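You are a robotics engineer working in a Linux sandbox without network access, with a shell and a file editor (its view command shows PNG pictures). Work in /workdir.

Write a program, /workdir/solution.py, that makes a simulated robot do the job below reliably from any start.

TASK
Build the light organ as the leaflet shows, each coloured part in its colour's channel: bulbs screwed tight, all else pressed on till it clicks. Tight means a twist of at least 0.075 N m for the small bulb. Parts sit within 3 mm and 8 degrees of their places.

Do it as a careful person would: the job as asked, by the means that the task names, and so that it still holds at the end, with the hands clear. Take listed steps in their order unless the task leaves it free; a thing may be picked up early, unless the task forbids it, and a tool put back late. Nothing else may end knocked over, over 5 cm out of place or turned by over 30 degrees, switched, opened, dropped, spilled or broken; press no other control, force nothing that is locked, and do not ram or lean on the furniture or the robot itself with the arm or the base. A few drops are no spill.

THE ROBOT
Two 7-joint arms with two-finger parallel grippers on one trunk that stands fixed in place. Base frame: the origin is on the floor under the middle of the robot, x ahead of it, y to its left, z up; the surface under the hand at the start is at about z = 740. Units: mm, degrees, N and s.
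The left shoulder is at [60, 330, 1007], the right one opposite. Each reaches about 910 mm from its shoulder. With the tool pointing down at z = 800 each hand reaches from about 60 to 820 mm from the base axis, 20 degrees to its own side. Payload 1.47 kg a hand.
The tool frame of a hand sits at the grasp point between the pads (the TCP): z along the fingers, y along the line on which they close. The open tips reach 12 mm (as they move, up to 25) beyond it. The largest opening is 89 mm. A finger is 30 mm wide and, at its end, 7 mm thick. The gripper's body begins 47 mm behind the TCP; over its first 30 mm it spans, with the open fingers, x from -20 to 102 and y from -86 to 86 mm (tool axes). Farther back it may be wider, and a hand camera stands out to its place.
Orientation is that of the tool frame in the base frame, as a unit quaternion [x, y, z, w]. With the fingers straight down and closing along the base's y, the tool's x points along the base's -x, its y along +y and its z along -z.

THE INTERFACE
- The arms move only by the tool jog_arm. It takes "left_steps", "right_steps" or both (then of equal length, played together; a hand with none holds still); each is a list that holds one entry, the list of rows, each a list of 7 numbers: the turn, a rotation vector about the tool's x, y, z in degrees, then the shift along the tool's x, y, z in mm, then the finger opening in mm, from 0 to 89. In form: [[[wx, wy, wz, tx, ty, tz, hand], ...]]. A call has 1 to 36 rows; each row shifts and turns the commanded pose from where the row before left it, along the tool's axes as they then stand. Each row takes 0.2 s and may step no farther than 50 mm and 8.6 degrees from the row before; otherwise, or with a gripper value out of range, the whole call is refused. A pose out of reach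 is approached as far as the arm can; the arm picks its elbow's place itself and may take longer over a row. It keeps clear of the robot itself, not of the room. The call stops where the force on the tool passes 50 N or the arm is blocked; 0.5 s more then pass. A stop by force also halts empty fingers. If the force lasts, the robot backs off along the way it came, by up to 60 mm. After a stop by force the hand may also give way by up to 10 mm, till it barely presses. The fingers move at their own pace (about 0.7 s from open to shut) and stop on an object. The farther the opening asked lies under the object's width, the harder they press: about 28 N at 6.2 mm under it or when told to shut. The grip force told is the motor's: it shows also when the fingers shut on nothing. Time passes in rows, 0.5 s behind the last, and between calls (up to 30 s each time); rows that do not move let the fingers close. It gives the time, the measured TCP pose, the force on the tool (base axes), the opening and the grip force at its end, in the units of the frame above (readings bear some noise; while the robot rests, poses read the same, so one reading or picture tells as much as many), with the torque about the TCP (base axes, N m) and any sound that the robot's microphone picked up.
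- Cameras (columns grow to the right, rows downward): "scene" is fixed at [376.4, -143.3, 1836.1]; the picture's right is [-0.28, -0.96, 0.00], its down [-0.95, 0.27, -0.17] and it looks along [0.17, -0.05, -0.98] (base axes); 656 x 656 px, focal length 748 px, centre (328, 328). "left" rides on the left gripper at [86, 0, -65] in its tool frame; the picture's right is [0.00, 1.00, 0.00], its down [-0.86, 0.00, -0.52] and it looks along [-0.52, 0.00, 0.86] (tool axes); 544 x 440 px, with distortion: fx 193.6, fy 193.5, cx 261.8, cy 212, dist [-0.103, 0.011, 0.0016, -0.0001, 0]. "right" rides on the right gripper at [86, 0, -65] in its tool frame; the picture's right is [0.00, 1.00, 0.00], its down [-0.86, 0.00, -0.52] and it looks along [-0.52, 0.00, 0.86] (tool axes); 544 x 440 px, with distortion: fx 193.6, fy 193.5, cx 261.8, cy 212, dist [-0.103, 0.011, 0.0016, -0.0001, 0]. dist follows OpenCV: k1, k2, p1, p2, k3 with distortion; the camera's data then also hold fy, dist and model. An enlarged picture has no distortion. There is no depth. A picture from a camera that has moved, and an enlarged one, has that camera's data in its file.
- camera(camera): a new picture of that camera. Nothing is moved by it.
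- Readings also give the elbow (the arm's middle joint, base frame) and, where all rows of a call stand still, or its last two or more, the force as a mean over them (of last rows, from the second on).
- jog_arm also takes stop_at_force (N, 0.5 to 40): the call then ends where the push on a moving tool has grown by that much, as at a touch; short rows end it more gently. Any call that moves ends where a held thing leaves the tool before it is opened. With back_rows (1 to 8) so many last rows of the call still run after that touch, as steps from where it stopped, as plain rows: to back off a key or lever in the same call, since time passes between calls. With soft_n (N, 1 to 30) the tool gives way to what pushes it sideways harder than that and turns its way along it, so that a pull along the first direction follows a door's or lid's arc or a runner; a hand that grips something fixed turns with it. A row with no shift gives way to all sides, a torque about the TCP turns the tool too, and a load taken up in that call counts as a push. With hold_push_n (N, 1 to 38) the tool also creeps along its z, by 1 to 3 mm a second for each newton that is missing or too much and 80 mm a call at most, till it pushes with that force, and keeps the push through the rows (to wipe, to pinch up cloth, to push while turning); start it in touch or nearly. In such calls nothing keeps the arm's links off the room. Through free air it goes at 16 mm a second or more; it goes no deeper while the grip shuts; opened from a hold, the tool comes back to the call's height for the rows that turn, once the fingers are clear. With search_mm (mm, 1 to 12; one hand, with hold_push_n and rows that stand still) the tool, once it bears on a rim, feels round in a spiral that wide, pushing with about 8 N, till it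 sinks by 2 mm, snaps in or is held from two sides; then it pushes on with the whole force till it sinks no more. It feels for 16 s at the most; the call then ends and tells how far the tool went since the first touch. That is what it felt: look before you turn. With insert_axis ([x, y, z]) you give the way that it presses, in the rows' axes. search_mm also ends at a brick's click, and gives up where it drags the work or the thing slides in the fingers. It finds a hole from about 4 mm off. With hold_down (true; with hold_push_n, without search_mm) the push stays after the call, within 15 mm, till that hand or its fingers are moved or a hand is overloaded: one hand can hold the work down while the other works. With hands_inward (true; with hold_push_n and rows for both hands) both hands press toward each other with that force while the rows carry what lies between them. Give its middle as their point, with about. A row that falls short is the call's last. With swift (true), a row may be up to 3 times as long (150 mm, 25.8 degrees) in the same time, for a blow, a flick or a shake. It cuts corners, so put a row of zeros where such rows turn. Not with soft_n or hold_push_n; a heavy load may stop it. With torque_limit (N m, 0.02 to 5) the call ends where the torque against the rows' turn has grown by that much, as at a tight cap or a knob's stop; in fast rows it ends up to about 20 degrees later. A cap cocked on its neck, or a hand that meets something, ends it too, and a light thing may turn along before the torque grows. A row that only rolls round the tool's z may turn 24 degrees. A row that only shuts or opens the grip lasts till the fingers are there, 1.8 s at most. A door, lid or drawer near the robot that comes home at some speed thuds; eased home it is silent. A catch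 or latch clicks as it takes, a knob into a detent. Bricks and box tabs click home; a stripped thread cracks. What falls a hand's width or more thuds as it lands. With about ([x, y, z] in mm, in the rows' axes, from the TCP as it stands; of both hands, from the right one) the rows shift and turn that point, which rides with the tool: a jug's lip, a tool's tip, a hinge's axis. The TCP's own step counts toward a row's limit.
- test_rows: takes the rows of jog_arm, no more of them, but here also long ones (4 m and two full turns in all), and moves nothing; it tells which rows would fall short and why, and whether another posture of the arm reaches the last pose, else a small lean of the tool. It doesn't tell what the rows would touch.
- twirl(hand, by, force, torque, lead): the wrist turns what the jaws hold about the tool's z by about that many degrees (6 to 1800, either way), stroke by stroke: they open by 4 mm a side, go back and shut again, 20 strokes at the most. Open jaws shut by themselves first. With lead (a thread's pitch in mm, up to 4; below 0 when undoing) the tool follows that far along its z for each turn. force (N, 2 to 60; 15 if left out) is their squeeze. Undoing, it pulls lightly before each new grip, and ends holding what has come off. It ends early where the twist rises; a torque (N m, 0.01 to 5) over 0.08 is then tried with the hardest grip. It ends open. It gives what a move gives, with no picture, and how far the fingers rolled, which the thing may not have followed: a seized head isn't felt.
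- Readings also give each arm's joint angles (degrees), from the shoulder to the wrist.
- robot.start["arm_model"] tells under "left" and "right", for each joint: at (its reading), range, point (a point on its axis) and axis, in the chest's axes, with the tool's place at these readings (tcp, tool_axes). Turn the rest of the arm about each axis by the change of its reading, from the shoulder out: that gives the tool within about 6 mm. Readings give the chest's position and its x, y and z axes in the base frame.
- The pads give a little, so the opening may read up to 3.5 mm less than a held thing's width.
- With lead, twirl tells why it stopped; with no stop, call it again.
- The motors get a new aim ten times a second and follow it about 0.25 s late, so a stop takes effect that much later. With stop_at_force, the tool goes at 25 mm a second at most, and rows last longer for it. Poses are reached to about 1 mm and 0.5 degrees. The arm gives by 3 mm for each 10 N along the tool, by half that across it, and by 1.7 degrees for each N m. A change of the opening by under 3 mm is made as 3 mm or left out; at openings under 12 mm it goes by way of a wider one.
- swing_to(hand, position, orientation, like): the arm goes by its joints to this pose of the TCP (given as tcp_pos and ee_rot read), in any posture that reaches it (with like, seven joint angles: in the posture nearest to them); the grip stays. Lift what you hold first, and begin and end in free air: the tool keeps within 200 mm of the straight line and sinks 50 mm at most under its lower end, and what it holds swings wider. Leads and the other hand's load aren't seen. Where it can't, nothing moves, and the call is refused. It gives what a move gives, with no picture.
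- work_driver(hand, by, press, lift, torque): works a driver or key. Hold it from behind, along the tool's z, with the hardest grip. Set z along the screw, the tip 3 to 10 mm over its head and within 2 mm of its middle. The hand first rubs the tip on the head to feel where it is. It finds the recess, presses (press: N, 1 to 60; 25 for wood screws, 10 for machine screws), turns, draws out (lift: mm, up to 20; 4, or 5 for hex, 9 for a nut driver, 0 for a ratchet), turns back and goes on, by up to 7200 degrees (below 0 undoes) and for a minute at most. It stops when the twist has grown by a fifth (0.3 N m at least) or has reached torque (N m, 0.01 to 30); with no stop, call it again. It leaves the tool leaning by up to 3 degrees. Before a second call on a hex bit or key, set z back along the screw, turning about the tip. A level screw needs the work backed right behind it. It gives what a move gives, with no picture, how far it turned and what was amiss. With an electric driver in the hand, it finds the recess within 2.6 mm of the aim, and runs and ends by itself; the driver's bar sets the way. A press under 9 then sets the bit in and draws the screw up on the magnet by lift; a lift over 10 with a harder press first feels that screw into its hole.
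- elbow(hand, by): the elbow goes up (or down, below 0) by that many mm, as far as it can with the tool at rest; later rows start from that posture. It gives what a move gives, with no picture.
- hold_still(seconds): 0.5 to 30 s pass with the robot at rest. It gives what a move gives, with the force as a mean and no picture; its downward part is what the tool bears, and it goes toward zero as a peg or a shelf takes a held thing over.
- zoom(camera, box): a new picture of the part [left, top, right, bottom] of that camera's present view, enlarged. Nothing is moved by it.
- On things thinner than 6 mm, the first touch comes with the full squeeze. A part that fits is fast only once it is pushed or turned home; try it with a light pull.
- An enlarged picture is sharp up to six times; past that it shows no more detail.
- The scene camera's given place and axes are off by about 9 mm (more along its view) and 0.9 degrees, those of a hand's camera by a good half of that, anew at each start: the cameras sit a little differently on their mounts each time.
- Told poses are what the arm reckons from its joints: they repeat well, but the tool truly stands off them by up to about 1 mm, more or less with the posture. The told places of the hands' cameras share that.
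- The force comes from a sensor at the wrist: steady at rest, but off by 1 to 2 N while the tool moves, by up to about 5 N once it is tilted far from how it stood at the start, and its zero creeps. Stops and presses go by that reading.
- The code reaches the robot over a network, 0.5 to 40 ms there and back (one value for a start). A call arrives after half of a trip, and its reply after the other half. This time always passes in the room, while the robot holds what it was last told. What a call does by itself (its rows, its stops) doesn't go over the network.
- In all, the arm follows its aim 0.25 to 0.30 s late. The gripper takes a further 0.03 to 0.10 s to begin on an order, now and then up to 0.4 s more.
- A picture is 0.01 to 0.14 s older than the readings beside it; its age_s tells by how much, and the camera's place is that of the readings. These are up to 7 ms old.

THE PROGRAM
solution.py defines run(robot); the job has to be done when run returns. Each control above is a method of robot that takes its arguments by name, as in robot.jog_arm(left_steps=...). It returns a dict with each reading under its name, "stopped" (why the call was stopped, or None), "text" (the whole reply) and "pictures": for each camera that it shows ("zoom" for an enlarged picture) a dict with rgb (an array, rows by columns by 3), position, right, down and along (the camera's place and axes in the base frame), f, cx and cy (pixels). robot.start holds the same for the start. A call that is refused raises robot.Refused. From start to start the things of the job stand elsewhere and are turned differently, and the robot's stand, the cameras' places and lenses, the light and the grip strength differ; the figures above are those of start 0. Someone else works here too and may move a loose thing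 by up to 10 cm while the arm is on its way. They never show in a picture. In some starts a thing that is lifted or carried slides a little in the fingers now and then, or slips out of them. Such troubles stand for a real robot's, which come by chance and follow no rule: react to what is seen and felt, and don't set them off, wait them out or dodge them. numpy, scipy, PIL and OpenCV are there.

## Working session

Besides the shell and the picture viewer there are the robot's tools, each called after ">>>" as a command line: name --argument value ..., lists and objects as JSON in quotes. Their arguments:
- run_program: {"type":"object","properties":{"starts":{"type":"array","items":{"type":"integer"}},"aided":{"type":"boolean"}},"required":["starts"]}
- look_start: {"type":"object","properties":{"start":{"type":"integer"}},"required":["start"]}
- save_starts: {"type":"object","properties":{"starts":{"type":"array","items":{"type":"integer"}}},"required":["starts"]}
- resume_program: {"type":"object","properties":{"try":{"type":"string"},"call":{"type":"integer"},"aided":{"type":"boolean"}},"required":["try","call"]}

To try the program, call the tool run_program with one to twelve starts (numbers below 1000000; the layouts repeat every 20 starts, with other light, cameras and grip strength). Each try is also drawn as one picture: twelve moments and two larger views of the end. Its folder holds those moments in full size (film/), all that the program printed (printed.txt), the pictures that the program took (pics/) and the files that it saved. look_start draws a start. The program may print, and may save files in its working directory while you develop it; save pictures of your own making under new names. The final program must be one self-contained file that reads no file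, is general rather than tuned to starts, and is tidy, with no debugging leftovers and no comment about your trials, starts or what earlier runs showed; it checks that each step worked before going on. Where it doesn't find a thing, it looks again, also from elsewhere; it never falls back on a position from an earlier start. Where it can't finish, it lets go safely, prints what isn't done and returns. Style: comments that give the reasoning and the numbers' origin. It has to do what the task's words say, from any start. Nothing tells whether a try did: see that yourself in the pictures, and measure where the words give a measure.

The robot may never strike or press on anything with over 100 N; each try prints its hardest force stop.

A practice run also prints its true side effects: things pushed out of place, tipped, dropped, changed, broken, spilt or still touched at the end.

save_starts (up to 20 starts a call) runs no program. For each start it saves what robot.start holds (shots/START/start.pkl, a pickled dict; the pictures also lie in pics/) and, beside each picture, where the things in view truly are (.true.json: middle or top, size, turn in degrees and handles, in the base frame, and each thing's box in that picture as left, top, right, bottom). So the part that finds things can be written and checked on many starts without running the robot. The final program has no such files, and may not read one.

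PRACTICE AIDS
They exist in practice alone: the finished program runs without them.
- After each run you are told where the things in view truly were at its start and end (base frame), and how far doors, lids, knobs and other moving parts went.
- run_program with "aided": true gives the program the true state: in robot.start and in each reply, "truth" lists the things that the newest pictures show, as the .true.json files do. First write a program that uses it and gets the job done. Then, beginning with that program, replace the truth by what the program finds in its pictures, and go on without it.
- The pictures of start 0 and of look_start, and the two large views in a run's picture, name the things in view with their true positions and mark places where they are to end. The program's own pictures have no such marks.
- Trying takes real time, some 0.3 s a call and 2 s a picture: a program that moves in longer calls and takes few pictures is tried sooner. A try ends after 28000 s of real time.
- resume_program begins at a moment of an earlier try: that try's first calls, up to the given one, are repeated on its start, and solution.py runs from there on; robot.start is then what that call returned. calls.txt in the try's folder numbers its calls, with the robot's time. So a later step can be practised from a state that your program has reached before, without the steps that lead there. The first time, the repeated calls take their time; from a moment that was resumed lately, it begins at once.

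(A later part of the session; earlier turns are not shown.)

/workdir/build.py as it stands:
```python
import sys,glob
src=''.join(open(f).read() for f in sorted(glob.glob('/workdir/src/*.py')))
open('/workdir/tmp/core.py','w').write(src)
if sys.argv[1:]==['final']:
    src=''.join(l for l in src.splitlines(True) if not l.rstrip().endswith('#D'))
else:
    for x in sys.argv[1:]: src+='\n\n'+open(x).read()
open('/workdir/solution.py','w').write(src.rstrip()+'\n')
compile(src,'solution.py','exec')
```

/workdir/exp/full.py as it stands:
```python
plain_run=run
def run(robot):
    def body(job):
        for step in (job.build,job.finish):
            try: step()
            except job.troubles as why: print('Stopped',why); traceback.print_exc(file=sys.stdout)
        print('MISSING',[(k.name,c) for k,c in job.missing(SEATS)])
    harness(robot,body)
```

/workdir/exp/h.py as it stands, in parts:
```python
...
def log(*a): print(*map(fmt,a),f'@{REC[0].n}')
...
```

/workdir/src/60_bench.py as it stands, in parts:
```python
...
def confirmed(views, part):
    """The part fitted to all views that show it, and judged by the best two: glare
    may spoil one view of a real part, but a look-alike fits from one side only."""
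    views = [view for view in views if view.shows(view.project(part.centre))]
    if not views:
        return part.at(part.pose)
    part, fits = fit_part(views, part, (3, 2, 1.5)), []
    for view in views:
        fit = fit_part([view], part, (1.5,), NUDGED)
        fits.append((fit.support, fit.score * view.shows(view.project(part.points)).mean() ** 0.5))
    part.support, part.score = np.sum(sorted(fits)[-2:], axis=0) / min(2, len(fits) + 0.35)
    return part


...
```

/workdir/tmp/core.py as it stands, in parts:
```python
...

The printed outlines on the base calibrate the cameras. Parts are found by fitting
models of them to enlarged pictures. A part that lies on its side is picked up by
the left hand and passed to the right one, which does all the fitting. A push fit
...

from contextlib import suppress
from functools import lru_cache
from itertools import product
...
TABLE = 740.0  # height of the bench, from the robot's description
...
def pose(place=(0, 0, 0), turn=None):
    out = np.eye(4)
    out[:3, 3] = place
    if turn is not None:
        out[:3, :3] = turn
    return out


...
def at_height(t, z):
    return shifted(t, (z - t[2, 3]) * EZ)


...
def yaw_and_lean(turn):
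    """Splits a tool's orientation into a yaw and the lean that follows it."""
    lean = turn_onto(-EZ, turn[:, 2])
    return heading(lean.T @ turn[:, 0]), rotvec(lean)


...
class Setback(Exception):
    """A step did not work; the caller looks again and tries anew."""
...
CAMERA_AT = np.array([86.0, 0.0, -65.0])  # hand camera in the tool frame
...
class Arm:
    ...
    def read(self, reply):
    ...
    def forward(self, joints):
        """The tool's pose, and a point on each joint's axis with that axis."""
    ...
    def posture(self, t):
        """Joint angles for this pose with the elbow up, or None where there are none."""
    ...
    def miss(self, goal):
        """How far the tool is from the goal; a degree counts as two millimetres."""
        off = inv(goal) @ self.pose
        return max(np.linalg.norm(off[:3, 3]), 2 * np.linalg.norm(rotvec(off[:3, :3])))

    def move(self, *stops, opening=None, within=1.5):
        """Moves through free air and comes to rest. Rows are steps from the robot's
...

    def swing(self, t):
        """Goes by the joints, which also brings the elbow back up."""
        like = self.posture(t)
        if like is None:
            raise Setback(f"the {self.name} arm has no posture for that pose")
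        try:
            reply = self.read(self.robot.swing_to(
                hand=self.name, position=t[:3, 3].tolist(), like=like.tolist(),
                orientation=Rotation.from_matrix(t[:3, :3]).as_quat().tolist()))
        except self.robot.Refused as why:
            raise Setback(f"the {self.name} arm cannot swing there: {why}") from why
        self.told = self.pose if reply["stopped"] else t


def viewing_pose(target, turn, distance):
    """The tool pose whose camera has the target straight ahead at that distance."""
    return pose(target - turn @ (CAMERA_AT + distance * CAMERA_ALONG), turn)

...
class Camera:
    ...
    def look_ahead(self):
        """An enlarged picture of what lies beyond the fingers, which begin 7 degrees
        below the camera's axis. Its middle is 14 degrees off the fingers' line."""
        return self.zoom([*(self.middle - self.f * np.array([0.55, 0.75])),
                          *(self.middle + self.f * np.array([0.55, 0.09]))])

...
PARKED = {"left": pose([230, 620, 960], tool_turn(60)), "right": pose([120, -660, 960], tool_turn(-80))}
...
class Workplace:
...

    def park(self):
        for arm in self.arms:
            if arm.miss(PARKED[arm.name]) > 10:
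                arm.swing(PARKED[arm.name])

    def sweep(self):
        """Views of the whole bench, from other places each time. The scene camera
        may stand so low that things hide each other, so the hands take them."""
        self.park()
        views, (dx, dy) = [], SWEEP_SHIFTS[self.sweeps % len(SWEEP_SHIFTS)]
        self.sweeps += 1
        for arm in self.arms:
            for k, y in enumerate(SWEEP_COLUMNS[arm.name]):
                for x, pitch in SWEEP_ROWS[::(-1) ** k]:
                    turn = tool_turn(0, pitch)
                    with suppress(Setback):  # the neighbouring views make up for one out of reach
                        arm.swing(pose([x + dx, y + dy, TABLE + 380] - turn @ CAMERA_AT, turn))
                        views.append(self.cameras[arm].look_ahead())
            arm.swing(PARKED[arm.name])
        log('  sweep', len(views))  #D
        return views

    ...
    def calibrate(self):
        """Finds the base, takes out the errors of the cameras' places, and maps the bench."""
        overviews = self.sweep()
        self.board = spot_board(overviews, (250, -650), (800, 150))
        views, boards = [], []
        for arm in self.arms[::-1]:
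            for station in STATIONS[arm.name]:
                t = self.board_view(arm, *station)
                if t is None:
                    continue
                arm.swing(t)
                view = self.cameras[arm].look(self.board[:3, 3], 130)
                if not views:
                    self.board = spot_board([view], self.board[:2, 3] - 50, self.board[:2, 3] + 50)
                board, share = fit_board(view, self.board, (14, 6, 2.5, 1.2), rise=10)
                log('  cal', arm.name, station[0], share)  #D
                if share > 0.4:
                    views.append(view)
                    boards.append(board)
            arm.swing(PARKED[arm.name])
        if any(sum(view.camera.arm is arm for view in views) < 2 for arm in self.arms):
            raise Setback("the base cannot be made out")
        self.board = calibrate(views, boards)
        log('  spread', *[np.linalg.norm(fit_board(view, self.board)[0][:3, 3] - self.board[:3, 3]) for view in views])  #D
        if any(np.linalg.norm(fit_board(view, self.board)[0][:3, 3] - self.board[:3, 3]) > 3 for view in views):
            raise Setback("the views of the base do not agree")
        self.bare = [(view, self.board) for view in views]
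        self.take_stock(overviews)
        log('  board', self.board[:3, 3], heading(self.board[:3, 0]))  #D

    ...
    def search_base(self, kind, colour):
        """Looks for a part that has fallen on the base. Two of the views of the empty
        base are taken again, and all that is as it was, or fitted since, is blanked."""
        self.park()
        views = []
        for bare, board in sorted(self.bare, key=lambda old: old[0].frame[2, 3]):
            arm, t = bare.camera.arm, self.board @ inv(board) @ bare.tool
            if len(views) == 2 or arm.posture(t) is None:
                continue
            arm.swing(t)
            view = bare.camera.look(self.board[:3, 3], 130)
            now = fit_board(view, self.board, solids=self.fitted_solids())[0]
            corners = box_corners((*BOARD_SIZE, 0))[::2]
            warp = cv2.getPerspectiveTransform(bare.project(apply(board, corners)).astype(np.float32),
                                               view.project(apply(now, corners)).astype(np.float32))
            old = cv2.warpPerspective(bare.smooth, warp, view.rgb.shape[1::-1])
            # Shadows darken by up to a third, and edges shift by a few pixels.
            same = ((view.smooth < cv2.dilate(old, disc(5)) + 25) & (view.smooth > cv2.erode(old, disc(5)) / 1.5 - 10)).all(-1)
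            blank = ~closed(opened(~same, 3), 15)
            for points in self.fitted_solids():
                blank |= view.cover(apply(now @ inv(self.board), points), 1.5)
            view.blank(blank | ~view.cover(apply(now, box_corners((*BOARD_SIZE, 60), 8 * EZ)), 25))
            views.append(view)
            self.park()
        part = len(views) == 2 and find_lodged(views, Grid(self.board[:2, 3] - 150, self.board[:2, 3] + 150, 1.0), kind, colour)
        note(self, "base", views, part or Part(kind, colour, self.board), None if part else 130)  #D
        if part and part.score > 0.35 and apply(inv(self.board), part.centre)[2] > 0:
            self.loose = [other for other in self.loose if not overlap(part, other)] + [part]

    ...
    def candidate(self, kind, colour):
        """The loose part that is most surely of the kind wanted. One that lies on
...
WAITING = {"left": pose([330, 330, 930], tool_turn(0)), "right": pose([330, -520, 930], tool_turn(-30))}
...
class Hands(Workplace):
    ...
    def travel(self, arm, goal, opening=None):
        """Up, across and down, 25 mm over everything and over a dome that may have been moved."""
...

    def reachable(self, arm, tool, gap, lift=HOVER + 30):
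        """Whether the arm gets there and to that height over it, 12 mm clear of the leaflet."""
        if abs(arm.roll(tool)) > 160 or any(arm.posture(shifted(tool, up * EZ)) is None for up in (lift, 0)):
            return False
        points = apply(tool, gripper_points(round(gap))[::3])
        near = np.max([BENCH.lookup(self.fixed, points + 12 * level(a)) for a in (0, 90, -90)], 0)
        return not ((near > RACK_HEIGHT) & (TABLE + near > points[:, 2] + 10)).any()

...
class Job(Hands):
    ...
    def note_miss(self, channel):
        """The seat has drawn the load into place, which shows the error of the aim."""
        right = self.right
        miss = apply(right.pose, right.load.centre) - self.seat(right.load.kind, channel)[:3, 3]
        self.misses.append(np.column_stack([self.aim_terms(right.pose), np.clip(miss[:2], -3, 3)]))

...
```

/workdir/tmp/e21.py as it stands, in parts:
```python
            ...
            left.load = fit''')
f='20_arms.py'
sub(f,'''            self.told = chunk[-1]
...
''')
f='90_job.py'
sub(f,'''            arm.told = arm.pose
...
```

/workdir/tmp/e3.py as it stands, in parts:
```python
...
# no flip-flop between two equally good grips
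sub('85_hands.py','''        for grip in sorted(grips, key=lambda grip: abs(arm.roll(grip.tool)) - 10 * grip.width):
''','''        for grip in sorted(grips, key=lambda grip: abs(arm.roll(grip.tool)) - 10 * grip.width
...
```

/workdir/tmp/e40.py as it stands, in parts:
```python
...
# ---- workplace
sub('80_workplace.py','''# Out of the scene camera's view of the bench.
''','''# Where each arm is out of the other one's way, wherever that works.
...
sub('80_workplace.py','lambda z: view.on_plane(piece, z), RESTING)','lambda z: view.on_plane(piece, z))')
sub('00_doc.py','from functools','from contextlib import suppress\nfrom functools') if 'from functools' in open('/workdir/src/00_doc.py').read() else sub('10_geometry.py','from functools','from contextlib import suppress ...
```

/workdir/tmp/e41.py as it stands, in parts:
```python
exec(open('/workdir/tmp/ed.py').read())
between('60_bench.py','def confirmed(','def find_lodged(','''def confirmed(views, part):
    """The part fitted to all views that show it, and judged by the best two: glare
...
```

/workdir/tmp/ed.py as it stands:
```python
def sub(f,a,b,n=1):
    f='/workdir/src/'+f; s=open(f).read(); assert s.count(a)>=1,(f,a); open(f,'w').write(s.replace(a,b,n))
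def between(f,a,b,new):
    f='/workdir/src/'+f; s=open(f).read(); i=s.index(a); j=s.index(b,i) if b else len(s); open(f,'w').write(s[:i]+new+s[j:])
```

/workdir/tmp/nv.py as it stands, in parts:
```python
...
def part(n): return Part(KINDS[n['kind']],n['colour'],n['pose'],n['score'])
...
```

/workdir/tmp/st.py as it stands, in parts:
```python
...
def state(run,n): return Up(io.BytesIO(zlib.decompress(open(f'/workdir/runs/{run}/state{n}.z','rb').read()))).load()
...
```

```bash
cd /workdir && cat > tmp/e42.py <<'E'
exec(open('/workdir/tmp/ed.py').read())
sub('60_bench.py','''    part.support, part.score = np.sum(sorted(fits)[-2:], axis=0) / min(2, len(fits) + 0.35)
''','''    part.support, part.score = np.sort(fits, axis=0)[-2:].mean(0) * (1 if len(fits) > 1 else 0.75)
''')
E
python3 tmp/e42.py; grep -n -B7 -A1 "fell short" runs/018*/log.txt runs/019*/log.txt | cut -c1-260 | sed 's/runs.//; s/.log.txt//' | tail -70
```

```text
018_start23-83-   press 1.32 -> -0.08 at 35.5 True @329
018_start23-84-fader cap 0 t=502.1 @334
018_start23-85-  candidates 871,-506:0.90 @334
018_start23-86-  fetch right 50 skew -20 play 2.5 clash 0 @336
018_start23-87-  marks [([1, 1, 0], 0.04), ([0, 0, 1], 0.98)] @350
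018_start23-88-  load r by l 0.96 [-1.4 0.0 -1.7] [0.0 -0.3 0.0] @359
018_start23-89-  load r by r 0.92 [0.5 -0.0 1.1] [-0.0 -0.0 0.0] @360
018_start23:90:The fader cap of the red channel: the right arm fell short by 53 mm: None
018_start23-91-  SETBACK  @365
--
018_start27-83-  marks [([1, 1, 0], 0.07), ([0, 0, 1], 0.05), ([-1, 1, 0], 1.06)] @375
018_start27-84-  load l by r 0.95 [1.3 0.0 -0.3] [-0.0 2.7 0.0] @384
018_start27-85-  load r by l 0.99 [0.7 -0.0 0.5] [-0.0 -0.2 0.0] @391
018_start27-86-  load r by r 0.75 [-0.1 0.0 0.3] [-0.1 -0.1 0.1] @392
018_start27-87-  board 0.88 [1.2 -0.2 -0.1] -0 @395
018_start27-88-  board 0.74 [-0.4 0.1 -0.0] 0 @398
018_start27-89-  load r by r 0.43 [0.6 -0.0 0.8] [0.0 0.0 -0.0] @399
018_start27:90:The relay of the yellow channel: the right arm fell short by 8 mm: None
018_start27-91-  SETBACK  @403
--
019_start33-165-   over [1.0 0.4] 53.96 [0.0 0.0 0.0] @826
019_start33-166-   light [1.1 0.5] 36.46 [0.6 0.3 6.5] @830
019_start33-167-   held False [1.0 0.6] 36.46 [-1.0 -0.3 3.1] @833
019_start33-168-   twirl 873 the twist at the wrist rose to the torque asked for None @835
019_start33-169-   press 0.71 -> 0.71 at 0 False @839
019_start33-170-bulb 2 t=1450.3 @841
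019_start33-171-  candidates 540,138:0.70 540,86:0.70 660,70:0.59 748,58:0.60 @841
019_start33:172:The bulb of the blue channel: the right arm fell short by 64 mm: None
019_start33-173-  SETBACK  @845
--
019_start45-69-  load r by r 0.92 [0.2 -0.0 0.4] [-0.1 0.0 0.1] @298
019_start45-70-   over [-0.8 -0.4] 21.11 [0.0 0.0 0.0] @301
019_start45-71-   light [-0.3 -0.4] 10.21 [-0.1 0.8 7.3] @305
019_start45-72-   held False [-0.3 0.4] 10.41 [-1.4 -0.8 2.5] @312
019_start45-73-   press 0.39 -> -0.71 at 24.5 True @323
019_start45-74-relay 2 t=494.1 @328
019_start45-75-  candidates 348,-140:0.98 @328
019_start45:76:The relay of the blue channel: the left arm fell short by 93 mm: None
019_start45-77-  SETBACK  @333
```

```bash
cd /workdir && python3 build.py exp/h.py exp/full.py; cat > tmp/t36.py <<'E'
exec(open('/workdir/tmp/st.py').read())
for run,n,n2 in (('019_start45',328,None),('019_start33',841,None)):
    job=state(run,n)
    for a in job.arms: print(run,a.name,a.told[:3,3],yaw_and_lean(a.told[:3,:3]),a.joints, a.posture(a.told))
    print(open(f'/workdir/runs/{run}/calls.txt').read().splitlines()[n:n+8])
print(job.left.range)
E
python3 tmp/t36.py; ls exp; cat exp/resume.py 2>/dev/null | head -30
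```

```text
019_start45 left [330. 330. 930.] (np.float64(0.0), array([0., 0., 0.])) [-14.4 -40.8  13.3 157.2   9.8  62.9  -9.1] [  0.   -39.39   0.   157.    -0.01  62.39  -0.01]
019_start45 right [ 487.9 -222.   844.5] (np.float64(90.40491548443639), array([-0.16, -0.  ,  0.  ])) [ -86.8  -70.4   84.5  126.6   70.8   82.5 -123.6] [ 14.23   5.22   0.   132.83  -0.24  41.99 -76.  ]
['329 500.2 s jog_arm', '330 505.1 s jog_arm', '331 505.9 s jog_arm', '332 506.6 s jog_arm', '333 507.3 s jog_arm', '334 508.6 s jog_arm', '335 510.0 s jog_arm', '336 511.3 s jog_arm']
019_start33 left [330. 330. 930.] (np.float64(0.0), array([0., 0., 0.])) [-124.4   58.4  133.2  153.7  -39.1   77.9   36.4] [ -0.01 -39.45   0.   157.03  -0.    62.42  -0.01]
019_start33 right [ 601.9 -309.6  883. ] (np.float64(1.3562656131989498e-21), array([0.11, 0.11, 0.  ])) [ 122.   -49.5 -102.1  103.5  -51.1   72.1   34.7] [  2.12  18.69   0.   107.24   0.16  54.18   2.03]
['842 1455.7 s jog_arm', '843 1456.5 s jog_arm', '844 1457.3 s jog_arm', '845 1458.1 s jog_arm', '846 1459.5 s jog_arm', '847 1460.8 s jog_arm', '848 1462.2 s jog_arm', '849 1463.2 s jog_arm']
[[-175.  175.]
 [-116.  118.]
 [-175.  175.]
 [  -3.  181.]
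 [-175.  175.]
 [ -95.  178.]
 [-175.  175.]]
collect.py
drop.py
e1.py
e2.py
e3.py
full.py
h.py
```

```bash
cd /workdir && cat > tmp/t37.py <<'E'
exec(open('/workdir/tmp/st.py').read())
for run in ('019_start45','019_start33','018_start23','018_start27','019_start32','019_start35'):
    ns=sorted(int(re.findall(r'state(\d+)',f)[0]) for f in glob.glob(f'/workdir/runs/{run}/state*.z')); s={'left':'','right':''}
    for n in ns:
        job=state(run,n)
        for a in job.arms:
            q=a.posture(a.told); el=a.forward(a.joints)[1][3]
            s[a.name]+=f' {n}:{a.joints[2]:.0f}/{el[2]-740:.0f}'
    print(run); print('  L',s['left']); print('  R',s['right'])
E
python3 tmp/t37.py
```

```text
019_start45
  L  44:-2/553 98:20/518 155:20/518 207:9/526 268:4/526 328:13/522 353:-2/554 410:-6/526 450:-5/527 514:-3/526 549:-3/526 604:1/526 646:-14/522 692:-22/516 762:-31/504 822:-21/516 897:-30/506 953:-28/509 1018:-21/517
  R  44:-3/553 98:106/485 155:104/500 207:96/470 268:94/449 328:84/370 353:-2/554 410:37/557 450:37/551 514:63/554 549:94/521 604:27/517 646:-22/527 692:-100/449 762:-90/398 822:-92/425 897:-90/418 953:-112/475 1018:-133/519
019_start33
  L  44:-1/554 79:-1/554 143:3/527 181:3/527 246:134/453 318:-2/554 426:8/526 497:-5/526 534:-4/527 564:-2/554 600:-3/554 683:23/515 725:22/515 784:134/453 841:133/451 865:-1/554 895:-2/554 989:-5/526 1063:-20/518 1101:-2/554 1208:131/433 1280:128/394 1353:127/378 1429:126/355
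  R  44:-3/554 79:121/528 143:109/515 181:109/517 246:25/551 318:-2/553 426:6/554 497:-6/555 534:-20/554 564:-2/553 600:-2/553 683:41/555 725:67/549 784:24/521 841:-102/449 865:-2/553 895:-3/554 989:-19/526 1063:-17/539 1101:-2/554 1208:54/533 1280:25/541 1353:-123/501 1429:-118/502
018_start23
  L  44:-2/554 81:-2/554 116:-2/554 155:-2/554 212:132/435 275:129/411 334:127/374 389:-2/554 429:23/517 483:22/518 533:20/518 557:-2/554 598:134/452 654:130/420 718:127/384 791:126/355 865:127/254 932:128/246 988:128/246 1044:127/248
  R  44:-2/554 81:30/525 116:29/533 155:27/536 212:20/538 275:9/545 334:-3/549 389:-2/553 429:56/531 483:54/541 533:60/540 557:-2/553 598:-16/502 654:-27/507 718:-41/503 791:-125/497 865:-99/435 932:-97/429 988:-112/446 1044:-133/496
018_start27
  L  40:-2/553 78:-2/553 117:-2/553 171:3/527 239:-12/523 334:-2/554 367:-2/554 427:-2/554 519:134/451 571:133/449 615:133/446 671:132/444 715:132/442 775:127/391 842:126/340 900:126/304 942:-0/554 999:133/448 1059:128/406 1132:128/391 1181:127/388 1244:126/350
  R  40:-2/553 78:54/404 117:58/455 171:128/515 239:112/360 334:-2/553 367:-2/553 427:-2/554 519:18/483 571:34/518 615:5/461 671:8/508 715:12/540 775:-8/457 842:-15/509 900:-101/486 942:-2/554 999:23/465 1059:8/510 1132:1/545 1181:6/467 1244:-112/465
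019_start32
  L  44:-2/554 82:-2/554 158:31/505 192:31/505 258:24/513 301:-1/554 359:-14/522 416:16/521 459:15/522 498:14/523 535:13/523 584:134/454 636:130/419 694:126/370 754:126/282 813:127/272 883:127/247 946:128/243 1005:127/248
  R  44:-3/553 82:33/520 158:109/533 192:68/556 258:104/428 301:-2/553 359:32/544 416:20/561 459:21/533 498:49/554 535:49/561 584:-14/538 636:-37/558 694:-11/564 754:-29/533 813:-50/556 883:-3/565 946:-24/540 1005:-82/431
019_start35
  L  44:-2/554 96:-2/554 150:-2/554 186:-2/554 257:14/523 315:-6/526 371:-32/503 411:-31/504 452:-30/505 502:-29/506 545:-25/513 589:-27/513 633:-30/504 661:-2/554 731:15/522 821:16/520 886:-3/528 948:-3/527 1034:3/525
  R  44:-3/553 96:38/520 150:40/528 186:36/534 257:-14/538 315:-30/543 371:-48/543 411:-35/539 452:-100/487 502:-120/538 545:-99/399 589:-99/410 633:-102/426 661:-2/553 731:19/520 821:5/529 886:-36/527 948:-121/466 1034:-115/465
```

```bash
cd /workdir && cat > tmp/e43.py <<'E'
exec(open('/workdir/tmp/ed.py').read())
sub('85_hands.py','''    def reachable(self''','''    def straighten(self):
        """Rows let an arm's elbow drift sideways, towards its joints' limits; a swing undoes that."""
        for arm in self.arms:
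            if abs(arm.joints[2]) > 60:
                self.travel(arm, WAITING[arm.name])
                arm.swing(PARKED[arm.name])

    def reachable(self''')
sub('90_job.py','''        right = self.right
        part = self.candidate(''','''        right = self.right
        self.straighten()
        part = self.candidate(''')
sub('20_arms.py','''    def swing(self, t):
        """Goes by the joints, which also brings the elbow back up."""
        like = self.posture(t)
        if like is None:
            raise Setback(f"the {self.name} arm has no posture for that pose")
        try:
            reply = self.read(self.robot.swing_to(
                hand=self.name, position=t[:3, 3].tolist(), like=like.tolist(),
                orientation=Rotation.from_matrix(t[:3, :3]).as_quat().tolist()))
        except self.robot.Refused as why:
            raise Setback(f"the {self.name} arm cannot swing there: {why}") from why
        self.told = self.pose if reply["stopped"] else t
''','''    def swing(self, t):
        """Goes by the joints, which also brings the elbow back up. Tells whether there was a way."""
        like = self.posture(t)
        if like is None:
            return False
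        try:
            reply = self.read(self.robot.swing_to(
                hand=self.name, position=t[:3, 3].tolist(), like=like.tolist(),
                orientation=Rotation.from_matrix(t[:3, :3]).as_quat().tolist()))
        except self.robot.Refused:
            log('  NO SWING', self.name, t[:3, 3])  #D
            return False
        self.told = self.pose if reply["stopped"] else t
        if reply["stopped"]:
            raise Setback(f"the {self.name} arm was stopped: {reply['stopped']}")
        return True
''')
sub('80_workplace.py','''    def park(self):
        for arm in self.arms:
            if arm.miss(PARKED[arm.name]) > 10:
                arm.swing(PARKED[arm.name])
''','''    def park(self):
        """Takes both arms aside from where they are in free air."""
        for arm in self.arms:
            goal = PARKED[arm.name]
            if arm.miss(goal) > 10 and not arm.swing(goal):
                arm.move(at_height(arm.told, max(arm.told[2, 3], goal[2, 3])), goal)
''')
sub('80_workplace.py','''                    with suppress(Setback):  # the neighbouring views make up for one out of reach
                        arm.swing(pose([x + dx, y + dy, TABLE + 380] - turn @ CAMERA_AT, turn))
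                        views.append(self.cameras[arm].look_ahead())
            arm.swing(PARKED[arm.name])
''','''                    if arm.swing(pose([x + dx, y + dy, TABLE + 380] - turn @ CAMERA_AT, turn)):
                        views.append(self.cameras[arm].look_ahead())
            self.park()
''')
sub('80_workplace.py','''                if t is None:
                    continue
                arm.swing(t)
''','''                if t is None or not arm.swing(t):
                    continue
''')
sub('80_workplace.py','''                    boards.append(board)
            arm.swing(PARKED[arm.name])
''','''                    boards.append(board)
            self.park()
''')
sub('80_workplace.py','''            if len(views) == 2 or arm.posture(t) is None:
                continue
            arm.swing(t)
''','''            if len(views) == 2 or not arm.swing(t):
                continue
''')
s=open('/workdir/src/10_geometry.py').read()+open('/workdir/src/00_doc.py').read()
for f in ('00_doc.py','10_geometry.py'):
    if 'suppress' in open('/workdir/src/'+f).read(): sub(f,'from contextlib import suppress\n','')
between('00_doc.py','The printed outlines','lies on its side','''The hand cameras look over the bench, and the printed outlines on the base calibrate
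them. Parts are found by fitting models of them to enlarged pictures. A part that
''')
E
python3 tmp/e43.py; python3 build.py exp/h.py exp/full.py; python3 -m pyflakes tmp/core.py 2>/dev/null | grep -v "undefined name '\(log\|note\|where\|checkpoint\|traceback\)'" ; head -12 solution.py; cat src/00_doc.py | head -3
```

```text
"""Builds the light organ in the leaflet's order: fuses, relays, fader caps, bulbs,
filter cards and domes, each coloured part in the channel of its colour.

The hand cameras look over the bench, and the printed outlines on the base calibrate
them. Parts are found by fitting models of them to enlarged pictures. A part that
lies on its side is picked up by
the left hand and passed to the right one, which does all the fitting. A push fit
counts as done when it has clicked and its top is felt at the right height, a bulb
when it has reached its torque and its height. After any setback the hands are
cleared, the bench is surveyed anew and the part is tried again.
"""

"""Builds the light organ in the leaflet's order: fuses, relays, fader caps, bulbs,
filter cards and domes, each coloured part in the channel of its colour.
```

>>> run_program --starts '[1010,1011,1012,1013,1014,1015,1056,1017,1018,1019]'

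```text
start 1010: the program ran to its end; ended at 1936 s after 1079 calls; force stops 0; side effects: none; picture: runs/026_start1010/film.png
truly, at the start (base frame, mm): light organ base middle [578.0, -240.0, 761.0], turned -90.0 degrees; red filter card middle [597.0, -543.0, 745.0], turned -92.0 degrees; cartridge fuse middle [336.0, -97.0, 745.0], turned -49.0 degrees; lamp relay middle [377.0, 45.0, 748.0], turned -137.0 degrees; red fader cap middle [630.0, -542.0, 747.0], turned 167.0 degrees; small bulb middle [771.0, 30.0, 753.0], turned 85.0 degrees; red lamp dome middle [726.0, -607.0, 765.0], turned -28.0 degrees; yellow filter card middle [435.0, -591.0, 745.0], turned 142.0 degrees; cartridge fuse middle [452.0, -146.0, 745.0], turned 107.0 degrees; lamp relay middle [450.0, -241.0, 748.0], turned 57.0 degrees; yellow fader cap middle [387.0, -361.0, 747.0], turned -140.0 degrees; small bulb middle [723.0, -54.0, 753.0], turned 109.0 degrees; yellow lamp dome middle [679.0, -429.0, 765.0], turned 99.0 degrees; blue filter card middle [371.0, -180.0, 745.0], turned 153.0 degrees; cartridge fuse middle [769.0, -366.0, 745.0], turned -148.0 degrees; lamp relay middle [586.0, -11.0, 748.0], turned -81.0 degrees
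truly, at the end (base frame, mm): light organ base middle [576.0, -240.0, 761.0], turned -90.0 degrees; red filter card middle [581.0, -168.0, 786.0], turned 91.0 degrees; cartridge fuse middle [552.0, -168.0, 773.0], turned -90.0 degrees; lamp relay middle [521.0, -296.0, 772.0], turned 90.0 degrees; red fader cap middle [522.0, -187.0, 780.0], turned -90.0 degrees; small bulb middle [624.0, -167.0, 792.0], turned -83.0 degrees; red lamp dome middle [624.0, -167.0, 796.0], turned 80.0 degrees; yellow filter card middle [581.0, -240.0, 787.0], turned 91.0 degrees; cartridge fuse middle [553.0, -312.0, 773.0], turned 90.0 degrees; lamp relay middle [520.0, -152.0, 772.0], turned 90.0 degrees; yellow fader cap middle [522.0, -259.0, 780.0], turned -90.0 degrees; small bulb middle [624.0, -239.0, 791.0], turned -72.0 degrees; yellow lamp dome middle [624.0, -239.0, 796.0], turned 95.0 degrees; blue filter card middle [581.0, -312.0, 786.0], turned 90.0 degrees; cartridge fuse middle [552.0, -240.0, 773.0], turned -90.0 degrees; lamp relay middle [520.0, -224.0, 772.0], turned 91.0 degrees

start 1011: the program ran to its end; ended at 2460 s after 1424 calls; force stops 0; side effects: none; picture: runs/026_start1011/film.png
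truly, at the start (base frame, mm): light organ base middle [602.0, -233.0, 761.0], turned -90.0 degrees; red filter card middle [332.0, -375.0, 745.0], turned -150.0 degrees; cartridge fuse middle [738.0, -28.0, 745.0], turned -6.0 degrees; lamp relay middle [360.0, 84.0, 748.0], turned -97.0 degrees; red fader cap middle [733.0, -311.0, 747.0], turned -43.0 degrees; small bulb middle [715.0, 38.0, 753.0], turned 80.0 degrees; red lamp dome middle [430.0, -289.0, 765.0], turned -154.0 degrees; yellow filter card middle [661.0, -425.0, 745.0], turned -91.0 degrees; cartridge fuse middle [445.0, 27.0, 745.0], turned -67.0 degrees; lamp relay middle [532.0, 3.0, 748.0], turned 10.0 degrees; yellow fader cap middle [470.0, -385.0, 747.0], turned -79.0 degrees; small bulb middle [765.0, -122.0, 753.0], turned -74.0 degrees; yellow lamp dome middle [738.0, -451.0, 765.0], turned 125.0 degrees; blue filter card middle [526.0, -591.0, 745.0], turned -69.0 degrees; cartridge fuse middle [440.0, -78.0, 745.0], turned -132.0 degrees; lamp relay middle [777.0, -216.0, 748.0], turned -29.0 degrees
truly, at the end (base frame, mm): light organ base middle [600.0, -233.0, 761.0], turned -89.0 degrees; red filter card middle [604.0, -161.0, 786.0], turned -89.0 degrees; cartridge fuse middle [575.0, -161.0, 773.0], turned -89.0 degrees; lamp relay middle [544.0, -218.0, 772.0], turned 91.0 degrees; red fader cap middle [545.0, -181.0, 780.0], turned 91.0 degrees; small bulb middle [648.0, -232.0, 792.0], turned -113.0 degrees; red lamp dome middle [647.0, -160.0, 796.0], turned 103.0 degrees; yellow filter card middle [605.0, -233.0, 786.0], turned 91.0 degrees; cartridge fuse middle [576.0, -233.0, 773.0], turned -89.0 degrees; lamp relay middle [543.0, -146.0, 772.0], turned 91.0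 degrees; yellow fader cap middle [546.0, -253.0, 780.0], turned 91.0 degrees; small bulb middle [647.0, -160.0, 792.0], turned -95.0 degrees; yellow lamp dome middle [648.0, -232.0, 796.0], turned 94.0 degrees; blue filter card middle [606.0, -305.0, 786.0], turned 91.0 degrees; cartridge fuse middle [577.0, -305.0, 773.0], turned -89.0 degrees; lamp relay middle [545.0, -290.0, 772.0], turned 91.0 degrees

start 1012: the program ran to its end; ended at 2029 s after 1148 calls; force stops 1, the hardest at 50 N; side effects: none; picture: runs/026_start1012/film.png
truly, at the start (base frame, mm): light organ base middle [506.0, -290.0, 761.0], turned 177.0 degrees; red filter card middle [711.0, -540.0, 745.0], turned 80.0 degrees; cartridge fuse middle [476.0, -75.0, 745.0], turned -60.0 degrees; lamp relay middle [382.0, 17.0, 748.0], turned -98.0 degrees; red fader cap middle [683.0, -383.0, 747.0], turned 4.0 degrees; small bulb middle [311.0, -146.0, 753.0], turned 160.0 degrees; red lamp dome middle [392.0, -455.0, 765.0], turned 5.0 degrees; yellow filter card middle [416.0, -119.0, 745.0], turned -44.0 degrees; cartridge fuse middle [339.0, -50.0, 745.0], turned -173.0 degrees; lamp relay middle [684.0, -195.0, 748.0], turned 139.0 degrees; yellow fader cap middle [740.0, -458.0, 747.0], turned 172.0 degrees; small bulb middle [763.0, -184.0, 753.0], turned 170.0 degrees; yellow lamp dome middle [707.0, -284.0, 765.0], turned 114.0 degrees; blue filter card middle [752.0, -399.0, 745.0], turned -73.0 degrees; cartridge fuse middle [554.0, 62.0, 751.0], turned -83.0 degrees; lamp relay middle [521.0, -32.0, 748.0], turned -118.0 degrees
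truly, at the end (base frame, mm): light organ base middle [504.0, -290.0, 761.0], turned 177.0 degrees; red filter card middle [575.0, -299.0, 787.0], turned -3.0 degrees; cartridge fuse middle [577.0, -270.0, 773.0], turned -3.0 degrees; lamp relay middle [452.0, -231.0, 772.0], turned -4.0 degrees; red fader cap middle [560.0, -239.0, 780.0], turned -4.0 degrees; small bulb middle [502.0, -338.0, 792.0], turned 23.0 degrees; red lamp dome middle [573.0, -342.0, 796.0], turned 170.0 degrees; yellow filter card middle [504.0, -295.0, 786.0], turned -3.0 degrees; cartridge fuse middle [506.0, -266.0, 773.0], turned 177.0 degrees; lamp relay middle [523.0, -235.0, 772.0], turned -3.0 degrees; yellow fader cap middle [488.0, -235.0, 780.0], turned 177.0 degrees; small bulb middle [573.0, -342.0, 792.0], turned -1.0 degrees; yellow lamp dome middle [502.0, -338.0, 796.0], turned -172.0 degrees; blue filter card middle [432.0, -291.0, 787.0], turned -3.0 degrees; cartridge fuse middle [434.0, -262.0, 773.0], turned -3.0 degrees; lamp relay middle [595.0, -239.0, 772.0], turned -3.0 degrees

start 1013: the program ran to its end; ended at 1928 s after 1065 calls; force stops 0; side effects: none; picture: runs/026_start1013/film.png
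truly, at the start (base frame, mm): light organ base middle [555.0, -310.0, 761.0], turned -91.0 degrees; red filter card middle [633.0, -686.0, 745.0], turned 156.0 degrees; cartridge fuse middle [530.0, -43.0, 745.0], turned 52.0 degrees; lamp relay middle [669.0, -195.0, 748.0], turned 166.0 degrees; red fader cap middle [300.0, -470.0, 747.0], turned 23.0 degrees; small bulb middle [735.0, -152.0, 753.0], turned 77.0 degrees; red lamp dome middle [819.0, -576.0, 765.0], turned -124.0 degrees; yellow filter card middle [417.0, -639.0, 745.0], turned -6.0 degrees; cartridge fuse middle [776.0, 0.0, 745.0], turned 167.0 degrees; lamp relay middle [689.0, -240.0, 748.0], turned 173.0 degrees; yellow fader cap middle [752.0, -239.0, 747.0], turned -87.0 degrees; small bulb middle [764.0, -338.0, 753.0], turned 104.0 degrees; yellow lamp dome middle [696.0, -451.0, 765.0], turned -72.0 degrees; blue filter card middle [697.0, -365.0, 745.0], turned 151.0 degrees; cartridge fuse middle [450.0, -110.0, 745.0], turned -123.0 degrees; lamp relay middle [352.0, -102.0, 748.0], turned -83.0 degrees
truly, at the end (base frame, mm): light organ base middle [555.0, -309.0, 761.0], turned -91.0 degrees; red filter card middle [561.0, -237.0, 786.0], turned 89.0 degrees; cartridge fuse middle [531.0, -309.0, 773.0], turned 89.0 degrees; lamp relay middle [499.0, -292.0, 772.0], turned 90.0 degrees; red fader cap middle [502.0, -255.0, 780.0], turned 91.0 degrees; small bulb middle [603.0, -310.0, 792.0], turned -97.0 degrees; red lamp dome middle [604.0, -238.0, 796.0], turned 77.0 degrees; yellow filter card middle [560.0, -309.0, 786.0], turned 89.0 degrees; cartridge fuse middle [532.0, -237.0, 773.0], turned 89.0 degrees; lamp relay middle [501.0, -220.0, 772.0], turned 89.0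 degrees; yellow fader cap middle [501.0, -327.0, 780.0], turned -91.0 degrees; yellow lamp dome middle [603.0, -310.0, 796.0], turned 94.0 degrees; blue filter card middle [559.0, -381.0, 787.0], turned -91.0 degrees; cartridge fuse middle [530.0, -381.0, 773.0], turned -91.0 degrees; lamp relay middle [498.0, -364.0, 772.0], turned -91.0 degrees; blue fader cap middle [500.0, -399.0, 780.0], turned -91.0 degrees

start 1014: the program ran to its end; ended at 1039 s after 681 calls; force stops 0; side effects: none; picture: runs/026_start1014/film.png
truly, at the start (base frame, mm): light organ base middle [578.0, -340.0, 761.0], turned -90.0 degrees; red filter card middle [455.0, -461.0, 745.0], turned 175.0 degrees; cartridge fuse middle [404.0, -273.0, 745.0], turned 142.0 degrees; lamp relay middle [493.0, -104.0, 748.0], turned 127.0 degrees; red fader cap middle [445.0, -407.0, 747.0], turned -30.0 degrees; small bulb middle [337.0, -191.0, 753.0], turned 138.0 degrees; red lamp dome middle [706.0, -618.0, 765.0], turned 118.0 degrees; yellow filter card middle [331.0, -487.0, 745.0], turned 24.0 degrees; cartridge fuse middle [726.0, -136.0, 745.0], turned -130.0 degrees; lamp relay middle [399.0, -125.0, 748.0], turned 13.0 degrees; yellow fader cap middle [740.0, -474.0, 747.0], turned 135.0 degrees; small bulb middle [798.0, -10.0, 753.0], turned -162.0 degrees; yellow lamp dome middle [731.0, -219.0, 765.0], turned -100.0 degrees; blue filter card middle [619.0, -666.0, 745.0], turned 95.0 degrees; cartridge fuse middle [513.0, -38.0, 745.0], turned -90.0 degrees; lamp relay middle [418.0, -218.0, 748.0], turned 51.0 degrees
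truly, at the end (base frame, mm): light organ base middle [579.0, -340.0, 761.0], turned -90.0 degrees; red filter card middle [455.0, -461.0, 745.0], turned 175.0 degrees; cartridge fuse middle [555.0, -268.0, 773.0], turned 90.0 degrees; lamp relay middle [493.0, -104.0, 748.0], turned 127.0 degrees; red fader cap middle [445.0, -407.0, 747.0], turned -30.0 degrees; small bulb middle [337.0, -191.0, 753.0], turned 138.0 degrees; red lamp dome middle [706.0, -618.0, 765.0], turned 118.0 degrees; yellow filter card middle [331.0, -487.0, 745.0], turned 24.0 degrees; cartridge fuse middle [726.0, -136.0, 745.0], turned -130.0 degrees; lamp relay middle [399.0, -125.0, 748.0], turned 13.0 degrees; yellow fader cap middle [740.0, -474.0, 747.0], turned 135.0 degrees; small bulb middle [798.0, -10.0, 753.0], turned -162.0 degrees; yellow lamp dome middle [761.0, -147.0, 765.0], turned 141.0 degrees; blue filter card middle [619.0, -666.0, 745.0], turned 95.0 degrees; cartridge fuse middle [555.0, -340.0, 773.0], turned -90.0 degrees; lamp relay middle [418.0, -218.0, 748.0], turned 51.0 degrees

start 1015: the program ran to its end; ended at 2060 s after 1143 calls; force stops 0; side effects: none; picture: runs/026_start1015/film.png
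truly, at the start (base frame, mm): light organ base middle [582.0, -245.0, 761.0], turned -90.0 degrees; red filter card middle [757.0, -205.0, 745.0], turned -149.0 degrees; cartridge fuse middle [529.0, 68.0, 745.0], turned -113.0 degrees; lamp relay middle [663.0, 90.0, 748.0], turned -136.0 degrees; red fader cap middle [619.0, -595.0, 747.0], turned -180.0 degrees; small bulb middle [598.0, 29.0, 753.0], turned 55.0 degrees; red lamp dome middle [713.0, -533.0, 765.0], turned -171.0 degrees; yellow filter card middle [357.0, -401.0, 745.0], turned -101.0 degrees; cartridge fuse middle [768.0, -112.0, 745.0], turned -92.0 degrees; lamp relay middle [749.0, -269.0, 748.0], turned -174.0 degrees; yellow fader cap middle [425.0, -464.0, 747.0], turned -97.0 degrees; small bulb middle [435.0, 23.0, 753.0], turned -9.0 degrees; yellow lamp dome middle [456.0, -291.0, 765.0], turned -89.0 degrees; blue filter card middle [728.0, -367.0, 745.0], turned 26.0 degrees; cartridge fuse middle [433.0, -347.0, 745.0], turned -168.0 degrees; lamp relay middle [360.0, -215.0, 748.0], turned 126.0 degrees
truly, at the end (base frame, mm): light organ base middle [581.0, -244.0, 761.0], turned -90.0 degrees; red filter card middle [586.0, -172.0, 786.0], turned 90.0 degrees; cartridge fuse middle [557.0, -173.0, 773.0], turned -90.0 degrees; lamp relay middle [525.0, -300.0, 772.0], turned 90.0 degrees; red fader cap middle [527.0, -191.0, 780.0], turned -90.0 degrees; small bulb middle [629.0, -316.0, 792.0], turned -81.0 degrees; red lamp dome middle [629.0, -172.0, 796.0], turned 81.0 degrees; yellow filter card middle [586.0, -244.0, 786.0], turned 90.0 degrees; cartridge fuse middle [557.0, -245.0, 773.0], turned -90.0 degrees; lamp relay middle [525.0, -156.0, 772.0], turned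 90.0 degrees; yellow fader cap middle [527.0, -263.0, 780.0], turned -90.0 degrees; small bulb middle [629.0, -244.0, 791.0], turned -82.0 degrees; yellow lamp dome middle [629.0, -244.0, 796.0], turned -101.0 degrees; blue filter card middle [586.0, -316.0, 786.0], turned 90.0 degrees; cartridge fuse middle [557.0, -316.0, 773.0], turned -90.0 degrees; lamp relay middle [525.0, -228.0, 772.0], turned 90.0 degrees

start 1056: the program ran to its end; ended at 2085 s after 1137 calls; force stops 0; side effects: none; picture: runs/026_start1056/film.png
truly, at the start (base frame, mm): light organ base middle [578.0, -240.0, 761.0], turned -90.0 degrees; red filter card middle [735.0, -287.0, 745.0], turned 172.0 degrees; cartridge fuse middle [639.0, 109.0, 745.0], turned -80.0 degrees; lamp relay middle [775.0, 54.0, 748.0], turned 97.0 degrees; red fader cap middle [566.0, -478.0, 747.0], turned 128.0 degrees; small bulb middle [587.0, 32.0, 753.0], turned 93.0 degrees; red lamp dome middle [784.0, -560.0, 765.0], turned 19.0 degrees; yellow filter card middle [742.0, -216.0, 745.0], turned -81.0 degrees; cartridge fuse middle [369.0, -42.0, 745.0], turned 20.0 degrees; lamp relay middle [378.0, -155.0, 748.0], turned -17.0 degrees; yellow fader cap middle [457.0, -359.0, 747.0], turned 96.0 degrees; small bulb middle [464.0, 81.0, 753.0], turned -49.0 degrees; yellow lamp dome middle [507.0, -567.0, 765.0], turned -76.0 degrees; blue filter card middle [744.0, -108.0, 745.0], turned 111.0 degrees; cartridge fuse middle [733.0, -354.0, 745.0], turned 15.0 degrees; lamp relay middle [475.0, 21.0, 748.0], turned 52.0 degrees
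truly, at the end (base frame, mm): light organ base middle [577.0, -240.0, 761.0], turned -90.0 degrees; red filter card middle [582.0, -168.0, 786.0], turned 90.0 degrees; cartridge fuse middle [553.0, -312.0, 773.0], turned -90.0 degrees; lamp relay middle [521.0, -224.0, 772.0], turned 89.0 degrees; red fader cap middle [523.0, -187.0, 780.0], turned 90.0 degrees; small bulb middle [625.0, -168.0, 792.0], turned -82.0 degrees; red lamp dome middle [625.0, -168.0, 796.0], turned 98.0 degrees; yellow filter card middle [582.0, -240.0, 786.0], turned 90.0 degrees; cartridge fuse middle [553.0, -169.0, 773.0], turned -90.0 degrees; lamp relay middle [521.0, -296.0, 772.0], turned 90.0 degrees; yellow fader cap middle [523.0, -259.0, 780.0], turned 89.0 degrees; small bulb middle [625.0, -312.0, 792.0], turned -91.0 degrees; yellow lamp dome middle [625.0, -240.0, 796.0], turned 102.0 degrees; blue filter card middle [582.0, -312.0, 786.0], turned 90.0 degrees; cartridge fuse middle [553.0, -241.0, 773.0], turned 90.0 degrees; lamp relay middle [521.0, -152.0, 772.0], turned 90.0 degrees

start 1017: the program ran to its end; ended at 1995 s after 1121 calls; force stops 0; side effects: none; picture: runs/026_start1017/film.png
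truly, at the start (base frame, mm): light organ base middle [550.0, -211.0, 761.0], turned -179.0 degrees; red filter card middle [396.0, -329.0, 745.0], turned 171.0 degrees; cartridge fuse middle [730.0, 53.0, 745.0], turned 175.0 degrees; lamp relay middle [777.0, -45.0, 748.0], turned -114.0 degrees; red fader cap middle [779.0, -394.0, 747.0], turned 29.0 degrees; small bulb middle [616.0, 72.0, 753.0], turned 81.0 degrees; red lamp dome middle [763.0, -242.0, 765.0], turned 85.0 degrees; yellow filter card middle [775.0, -335.0, 745.0], turned 128.0 degrees; cartridge fuse middle [370.0, -261.0, 745.0], turned 31.0 degrees; lamp relay middle [719.0, 4.0, 748.0], turned -149.0 degrees; yellow fader cap middle [370.0, -179.0, 747.0], turned -170.0 degrees; small bulb middle [765.0, -124.0, 753.0], turned -110.0 degrees; yellow lamp dome middle [682.0, -425.0, 765.0], turned 36.0 degrees; blue filter card middle [710.0, -323.0, 745.0], turned -82.0 degrees; cartridge fuse middle [710.0, -198.0, 745.0], turned 87.0 degrees; lamp relay middle [463.0, 17.0, 748.0], turned -71.0 degrees
truly, at the end (base frame, mm): light organ base middle [546.0, -214.0, 761.0], turned 180.0 degrees; red filter card middle [618.0, -219.0, 787.0], turned 1.0 degrees; cartridge fuse middle [618.0, -190.0, 773.0], turned 180.0 degrees; lamp relay middle [635.0, -159.0, 772.0], turned 0.0 degrees; red fader cap middle [600.0, -160.0, 780.0], turned 0.0 degrees; small bulb middle [474.0, -262.0, 792.0], turned 7.0 degrees; red lamp dome middle [618.0, -262.0, 796.0], turned -169.0 degrees; yellow filter card middle [546.0, -219.0, 786.0], turned 0.0 degrees; cartridge fuse middle [475.0, -190.0, 773.0], turned 180.0 degrees; lamp relay middle [491.0, -158.0, 772.0], turned 0.0 degrees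; yellow fader cap middle [528.0, -160.0, 780.0], turned -179.0 degrees; small bulb middle [618.0, -262.0, 792.0], turned 46.0 degrees; yellow lamp dome middle [546.0, -262.0, 796.0], turned -175.0 degrees; blue filter card middle [474.0, -219.0, 786.0], turned 0.0 degrees; cartridge fuse middle [546.0, -190.0, 773.0], turned 180.0 degrees; lamp relay middle [563.0, -158.0, 772.0], turned 0.0 degrees

start 1018: the program ran to its end; ended at 1945 s after 1077 calls; force stops 0; side effects: none; picture: runs/026_start1018/film.png
truly, at the start (base frame, mm): light organ base middle [373.0, -255.0, 761.0], turned 82.0 degrees; red filter card middle [681.0, -395.0, 745.0], turned 139.0 degrees; cartridge fuse middle [484.0, -37.0, 745.0], turned -115.0 degrees; lamp relay middle [733.0, 26.0, 748.0], turned -128.0 degrees; red fader cap middle [538.0, -295.0, 747.0], turned -78.0 degrees; small bulb middle [407.0, -33.0, 753.0], turned -33.0 degrees; red lamp dome middle [734.0, -274.0, 765.0], turned -14.0 degrees; yellow filter card middle [758.0, -643.0, 745.0], turned 44.0 degrees; cartridge fuse middle [601.0, -212.0, 745.0], turned -110.0 degrees; lamp relay middle [594.0, 27.0, 748.0], turned -138.0 degrees; yellow fader cap middle [691.0, -657.0, 747.0], turned 98.0 degrees; small bulb middle [549.0, -42.0, 753.0], turned -21.0 degrees; yellow lamp dome middle [714.0, -481.0, 765.0], turned -17.0 degrees; blue filter card middle [336.0, -441.0, 745.0], turned 20.0 degrees; cartridge fuse middle [654.0, -307.0, 745.0], turned 108.0 degrees; lamp relay middle [739.0, -163.0, 748.0], turned -71.0 degrees
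truly, at the end (base frame, mm): light organ base middle [371.0, -255.0, 761.0], turned 82.0 degrees; red filter card middle [356.0, -326.0, 786.0], turned 82.0 degrees; cartridge fuse middle [385.0, -329.0, 773.0], turned -98.0 degrees; lamp relay middle [434.0, -207.0, 772.0], turned 82.0 degrees; red fader cap middle [418.0, -315.0, 780.0], turned 82.0 degrees; small bulb middle [333.0, -177.0, 792.0], turned -103.0 degrees; red lamp dome middle [314.0, -320.0, 796.0], turned 77.0 degrees; yellow filter card middle [366.0, -254.0, 787.0], turned 82.0 degrees; cartridge fuse middle [405.0, -186.0, 773.0], turned -98.0 degrees; lamp relay middle [425.0, -278.0, 772.0], turned 83.0 degrees; yellow fader cap middle [427.0, -243.0, 780.0], turned 82.0 degrees; small bulb middle [324.0, -248.0, 792.0], turned -87.0 degrees; yellow lamp dome middle [324.0, -248.0, 796.0], turned 74.0 degrees; blue filter card middle [376.0, -183.0, 786.0], turned 83.0 degrees; cartridge fuse middle [395.0, -258.0, 774.0], turned 82.0 degrees; lamp relay middle [415.0, -350.0, 772.0], turned 82.0 degrees

start 1019: the program ran to its end; ended at 2151 s after 1205 calls; force stops 0; side effects: none; picture: runs/026_start1019/film.png
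truly, at the start (base frame, mm): light organ base middle [620.0, -259.0, 761.0], turned -168.0 degrees; red filter card middle [653.0, -605.0, 745.0], turned 144.0 degrees; cartridge fuse middle [459.0, -223.0, 745.0], turned 124.0 degrees; lamp relay middle [455.0, -93.0, 748.0], turned -159.0 degrees; red fader cap middle [463.0, -382.0, 747.0], turned 43.0 degrees; small bulb middle [738.0, -62.0, 753.0], turned -96.0 degrees; red lamp dome middle [507.0, -559.0, 765.0], turned -142.0 degrees; yellow filter card middle [334.0, -443.0, 745.0], turned 88.0 degrees; cartridge fuse middle [627.0, 83.0, 745.0], turned 84.0 degrees; lamp relay middle [385.0, -32.0, 748.0], turned 167.0 degrees; yellow fader cap middle [762.0, -500.0, 747.0], turned -19.0 degrees; small bulb middle [565.0, 48.0, 753.0], turned -120.0 degrees; yellow lamp dome middle [719.0, -418.0, 765.0], turned 109.0 degrees; blue filter card middle [781.0, -570.0, 745.0], turned -11.0 degrees; cartridge fuse middle [339.0, -145.0, 745.0], turned 33.0 degrees; lamp relay middle [787.0, -219.0, 748.0], turned 49.0 degrees
truly, at the end (base frame, mm): light organ base middle [619.0, -261.0, 761.0], turned -169.0 degrees; red filter card middle [690.0, -252.0, 786.0], turned 11.0 degrees; cartridge fuse middle [543.0, -251.0, 773.0], turned 11.0 degrees; lamp relay middle [694.0, -189.0, 772.0], turned 11.0 degrees; red fader cap middle [660.0, -198.0, 780.0], turned 11.0 degrees; small bulb middle [698.0, -294.0, 792.0], turned -170.0 degrees; red lamp dome middle [698.0, -294.0, 796.0], turned 16.0 degrees; yellow filter card middle [619.0, -266.0, 787.0], turned 11.0 degrees; cartridge fuse middle [684.0, -224.0, 773.0], turned 11.0 degrees; lamp relay middle [624.0, -203.0, 772.0], turned 10.0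 degrees; yellow fader cap middle [590.0, -211.0, 780.0], turned 11.0 degrees; small bulb middle [557.0, -321.0, 791.0], turned -161.0 degrees; yellow lamp dome middle [628.0, -308.0, 796.0], turned 21.0 degrees; blue filter card middle [549.0, -279.0, 786.0], turned 11.0 degrees; cartridge fuse middle [614.0, -237.0, 773.0], turned 11.0 degrees; lamp relay middle [553.0, -216.0, 772.0], turned 11.0 degrees
```

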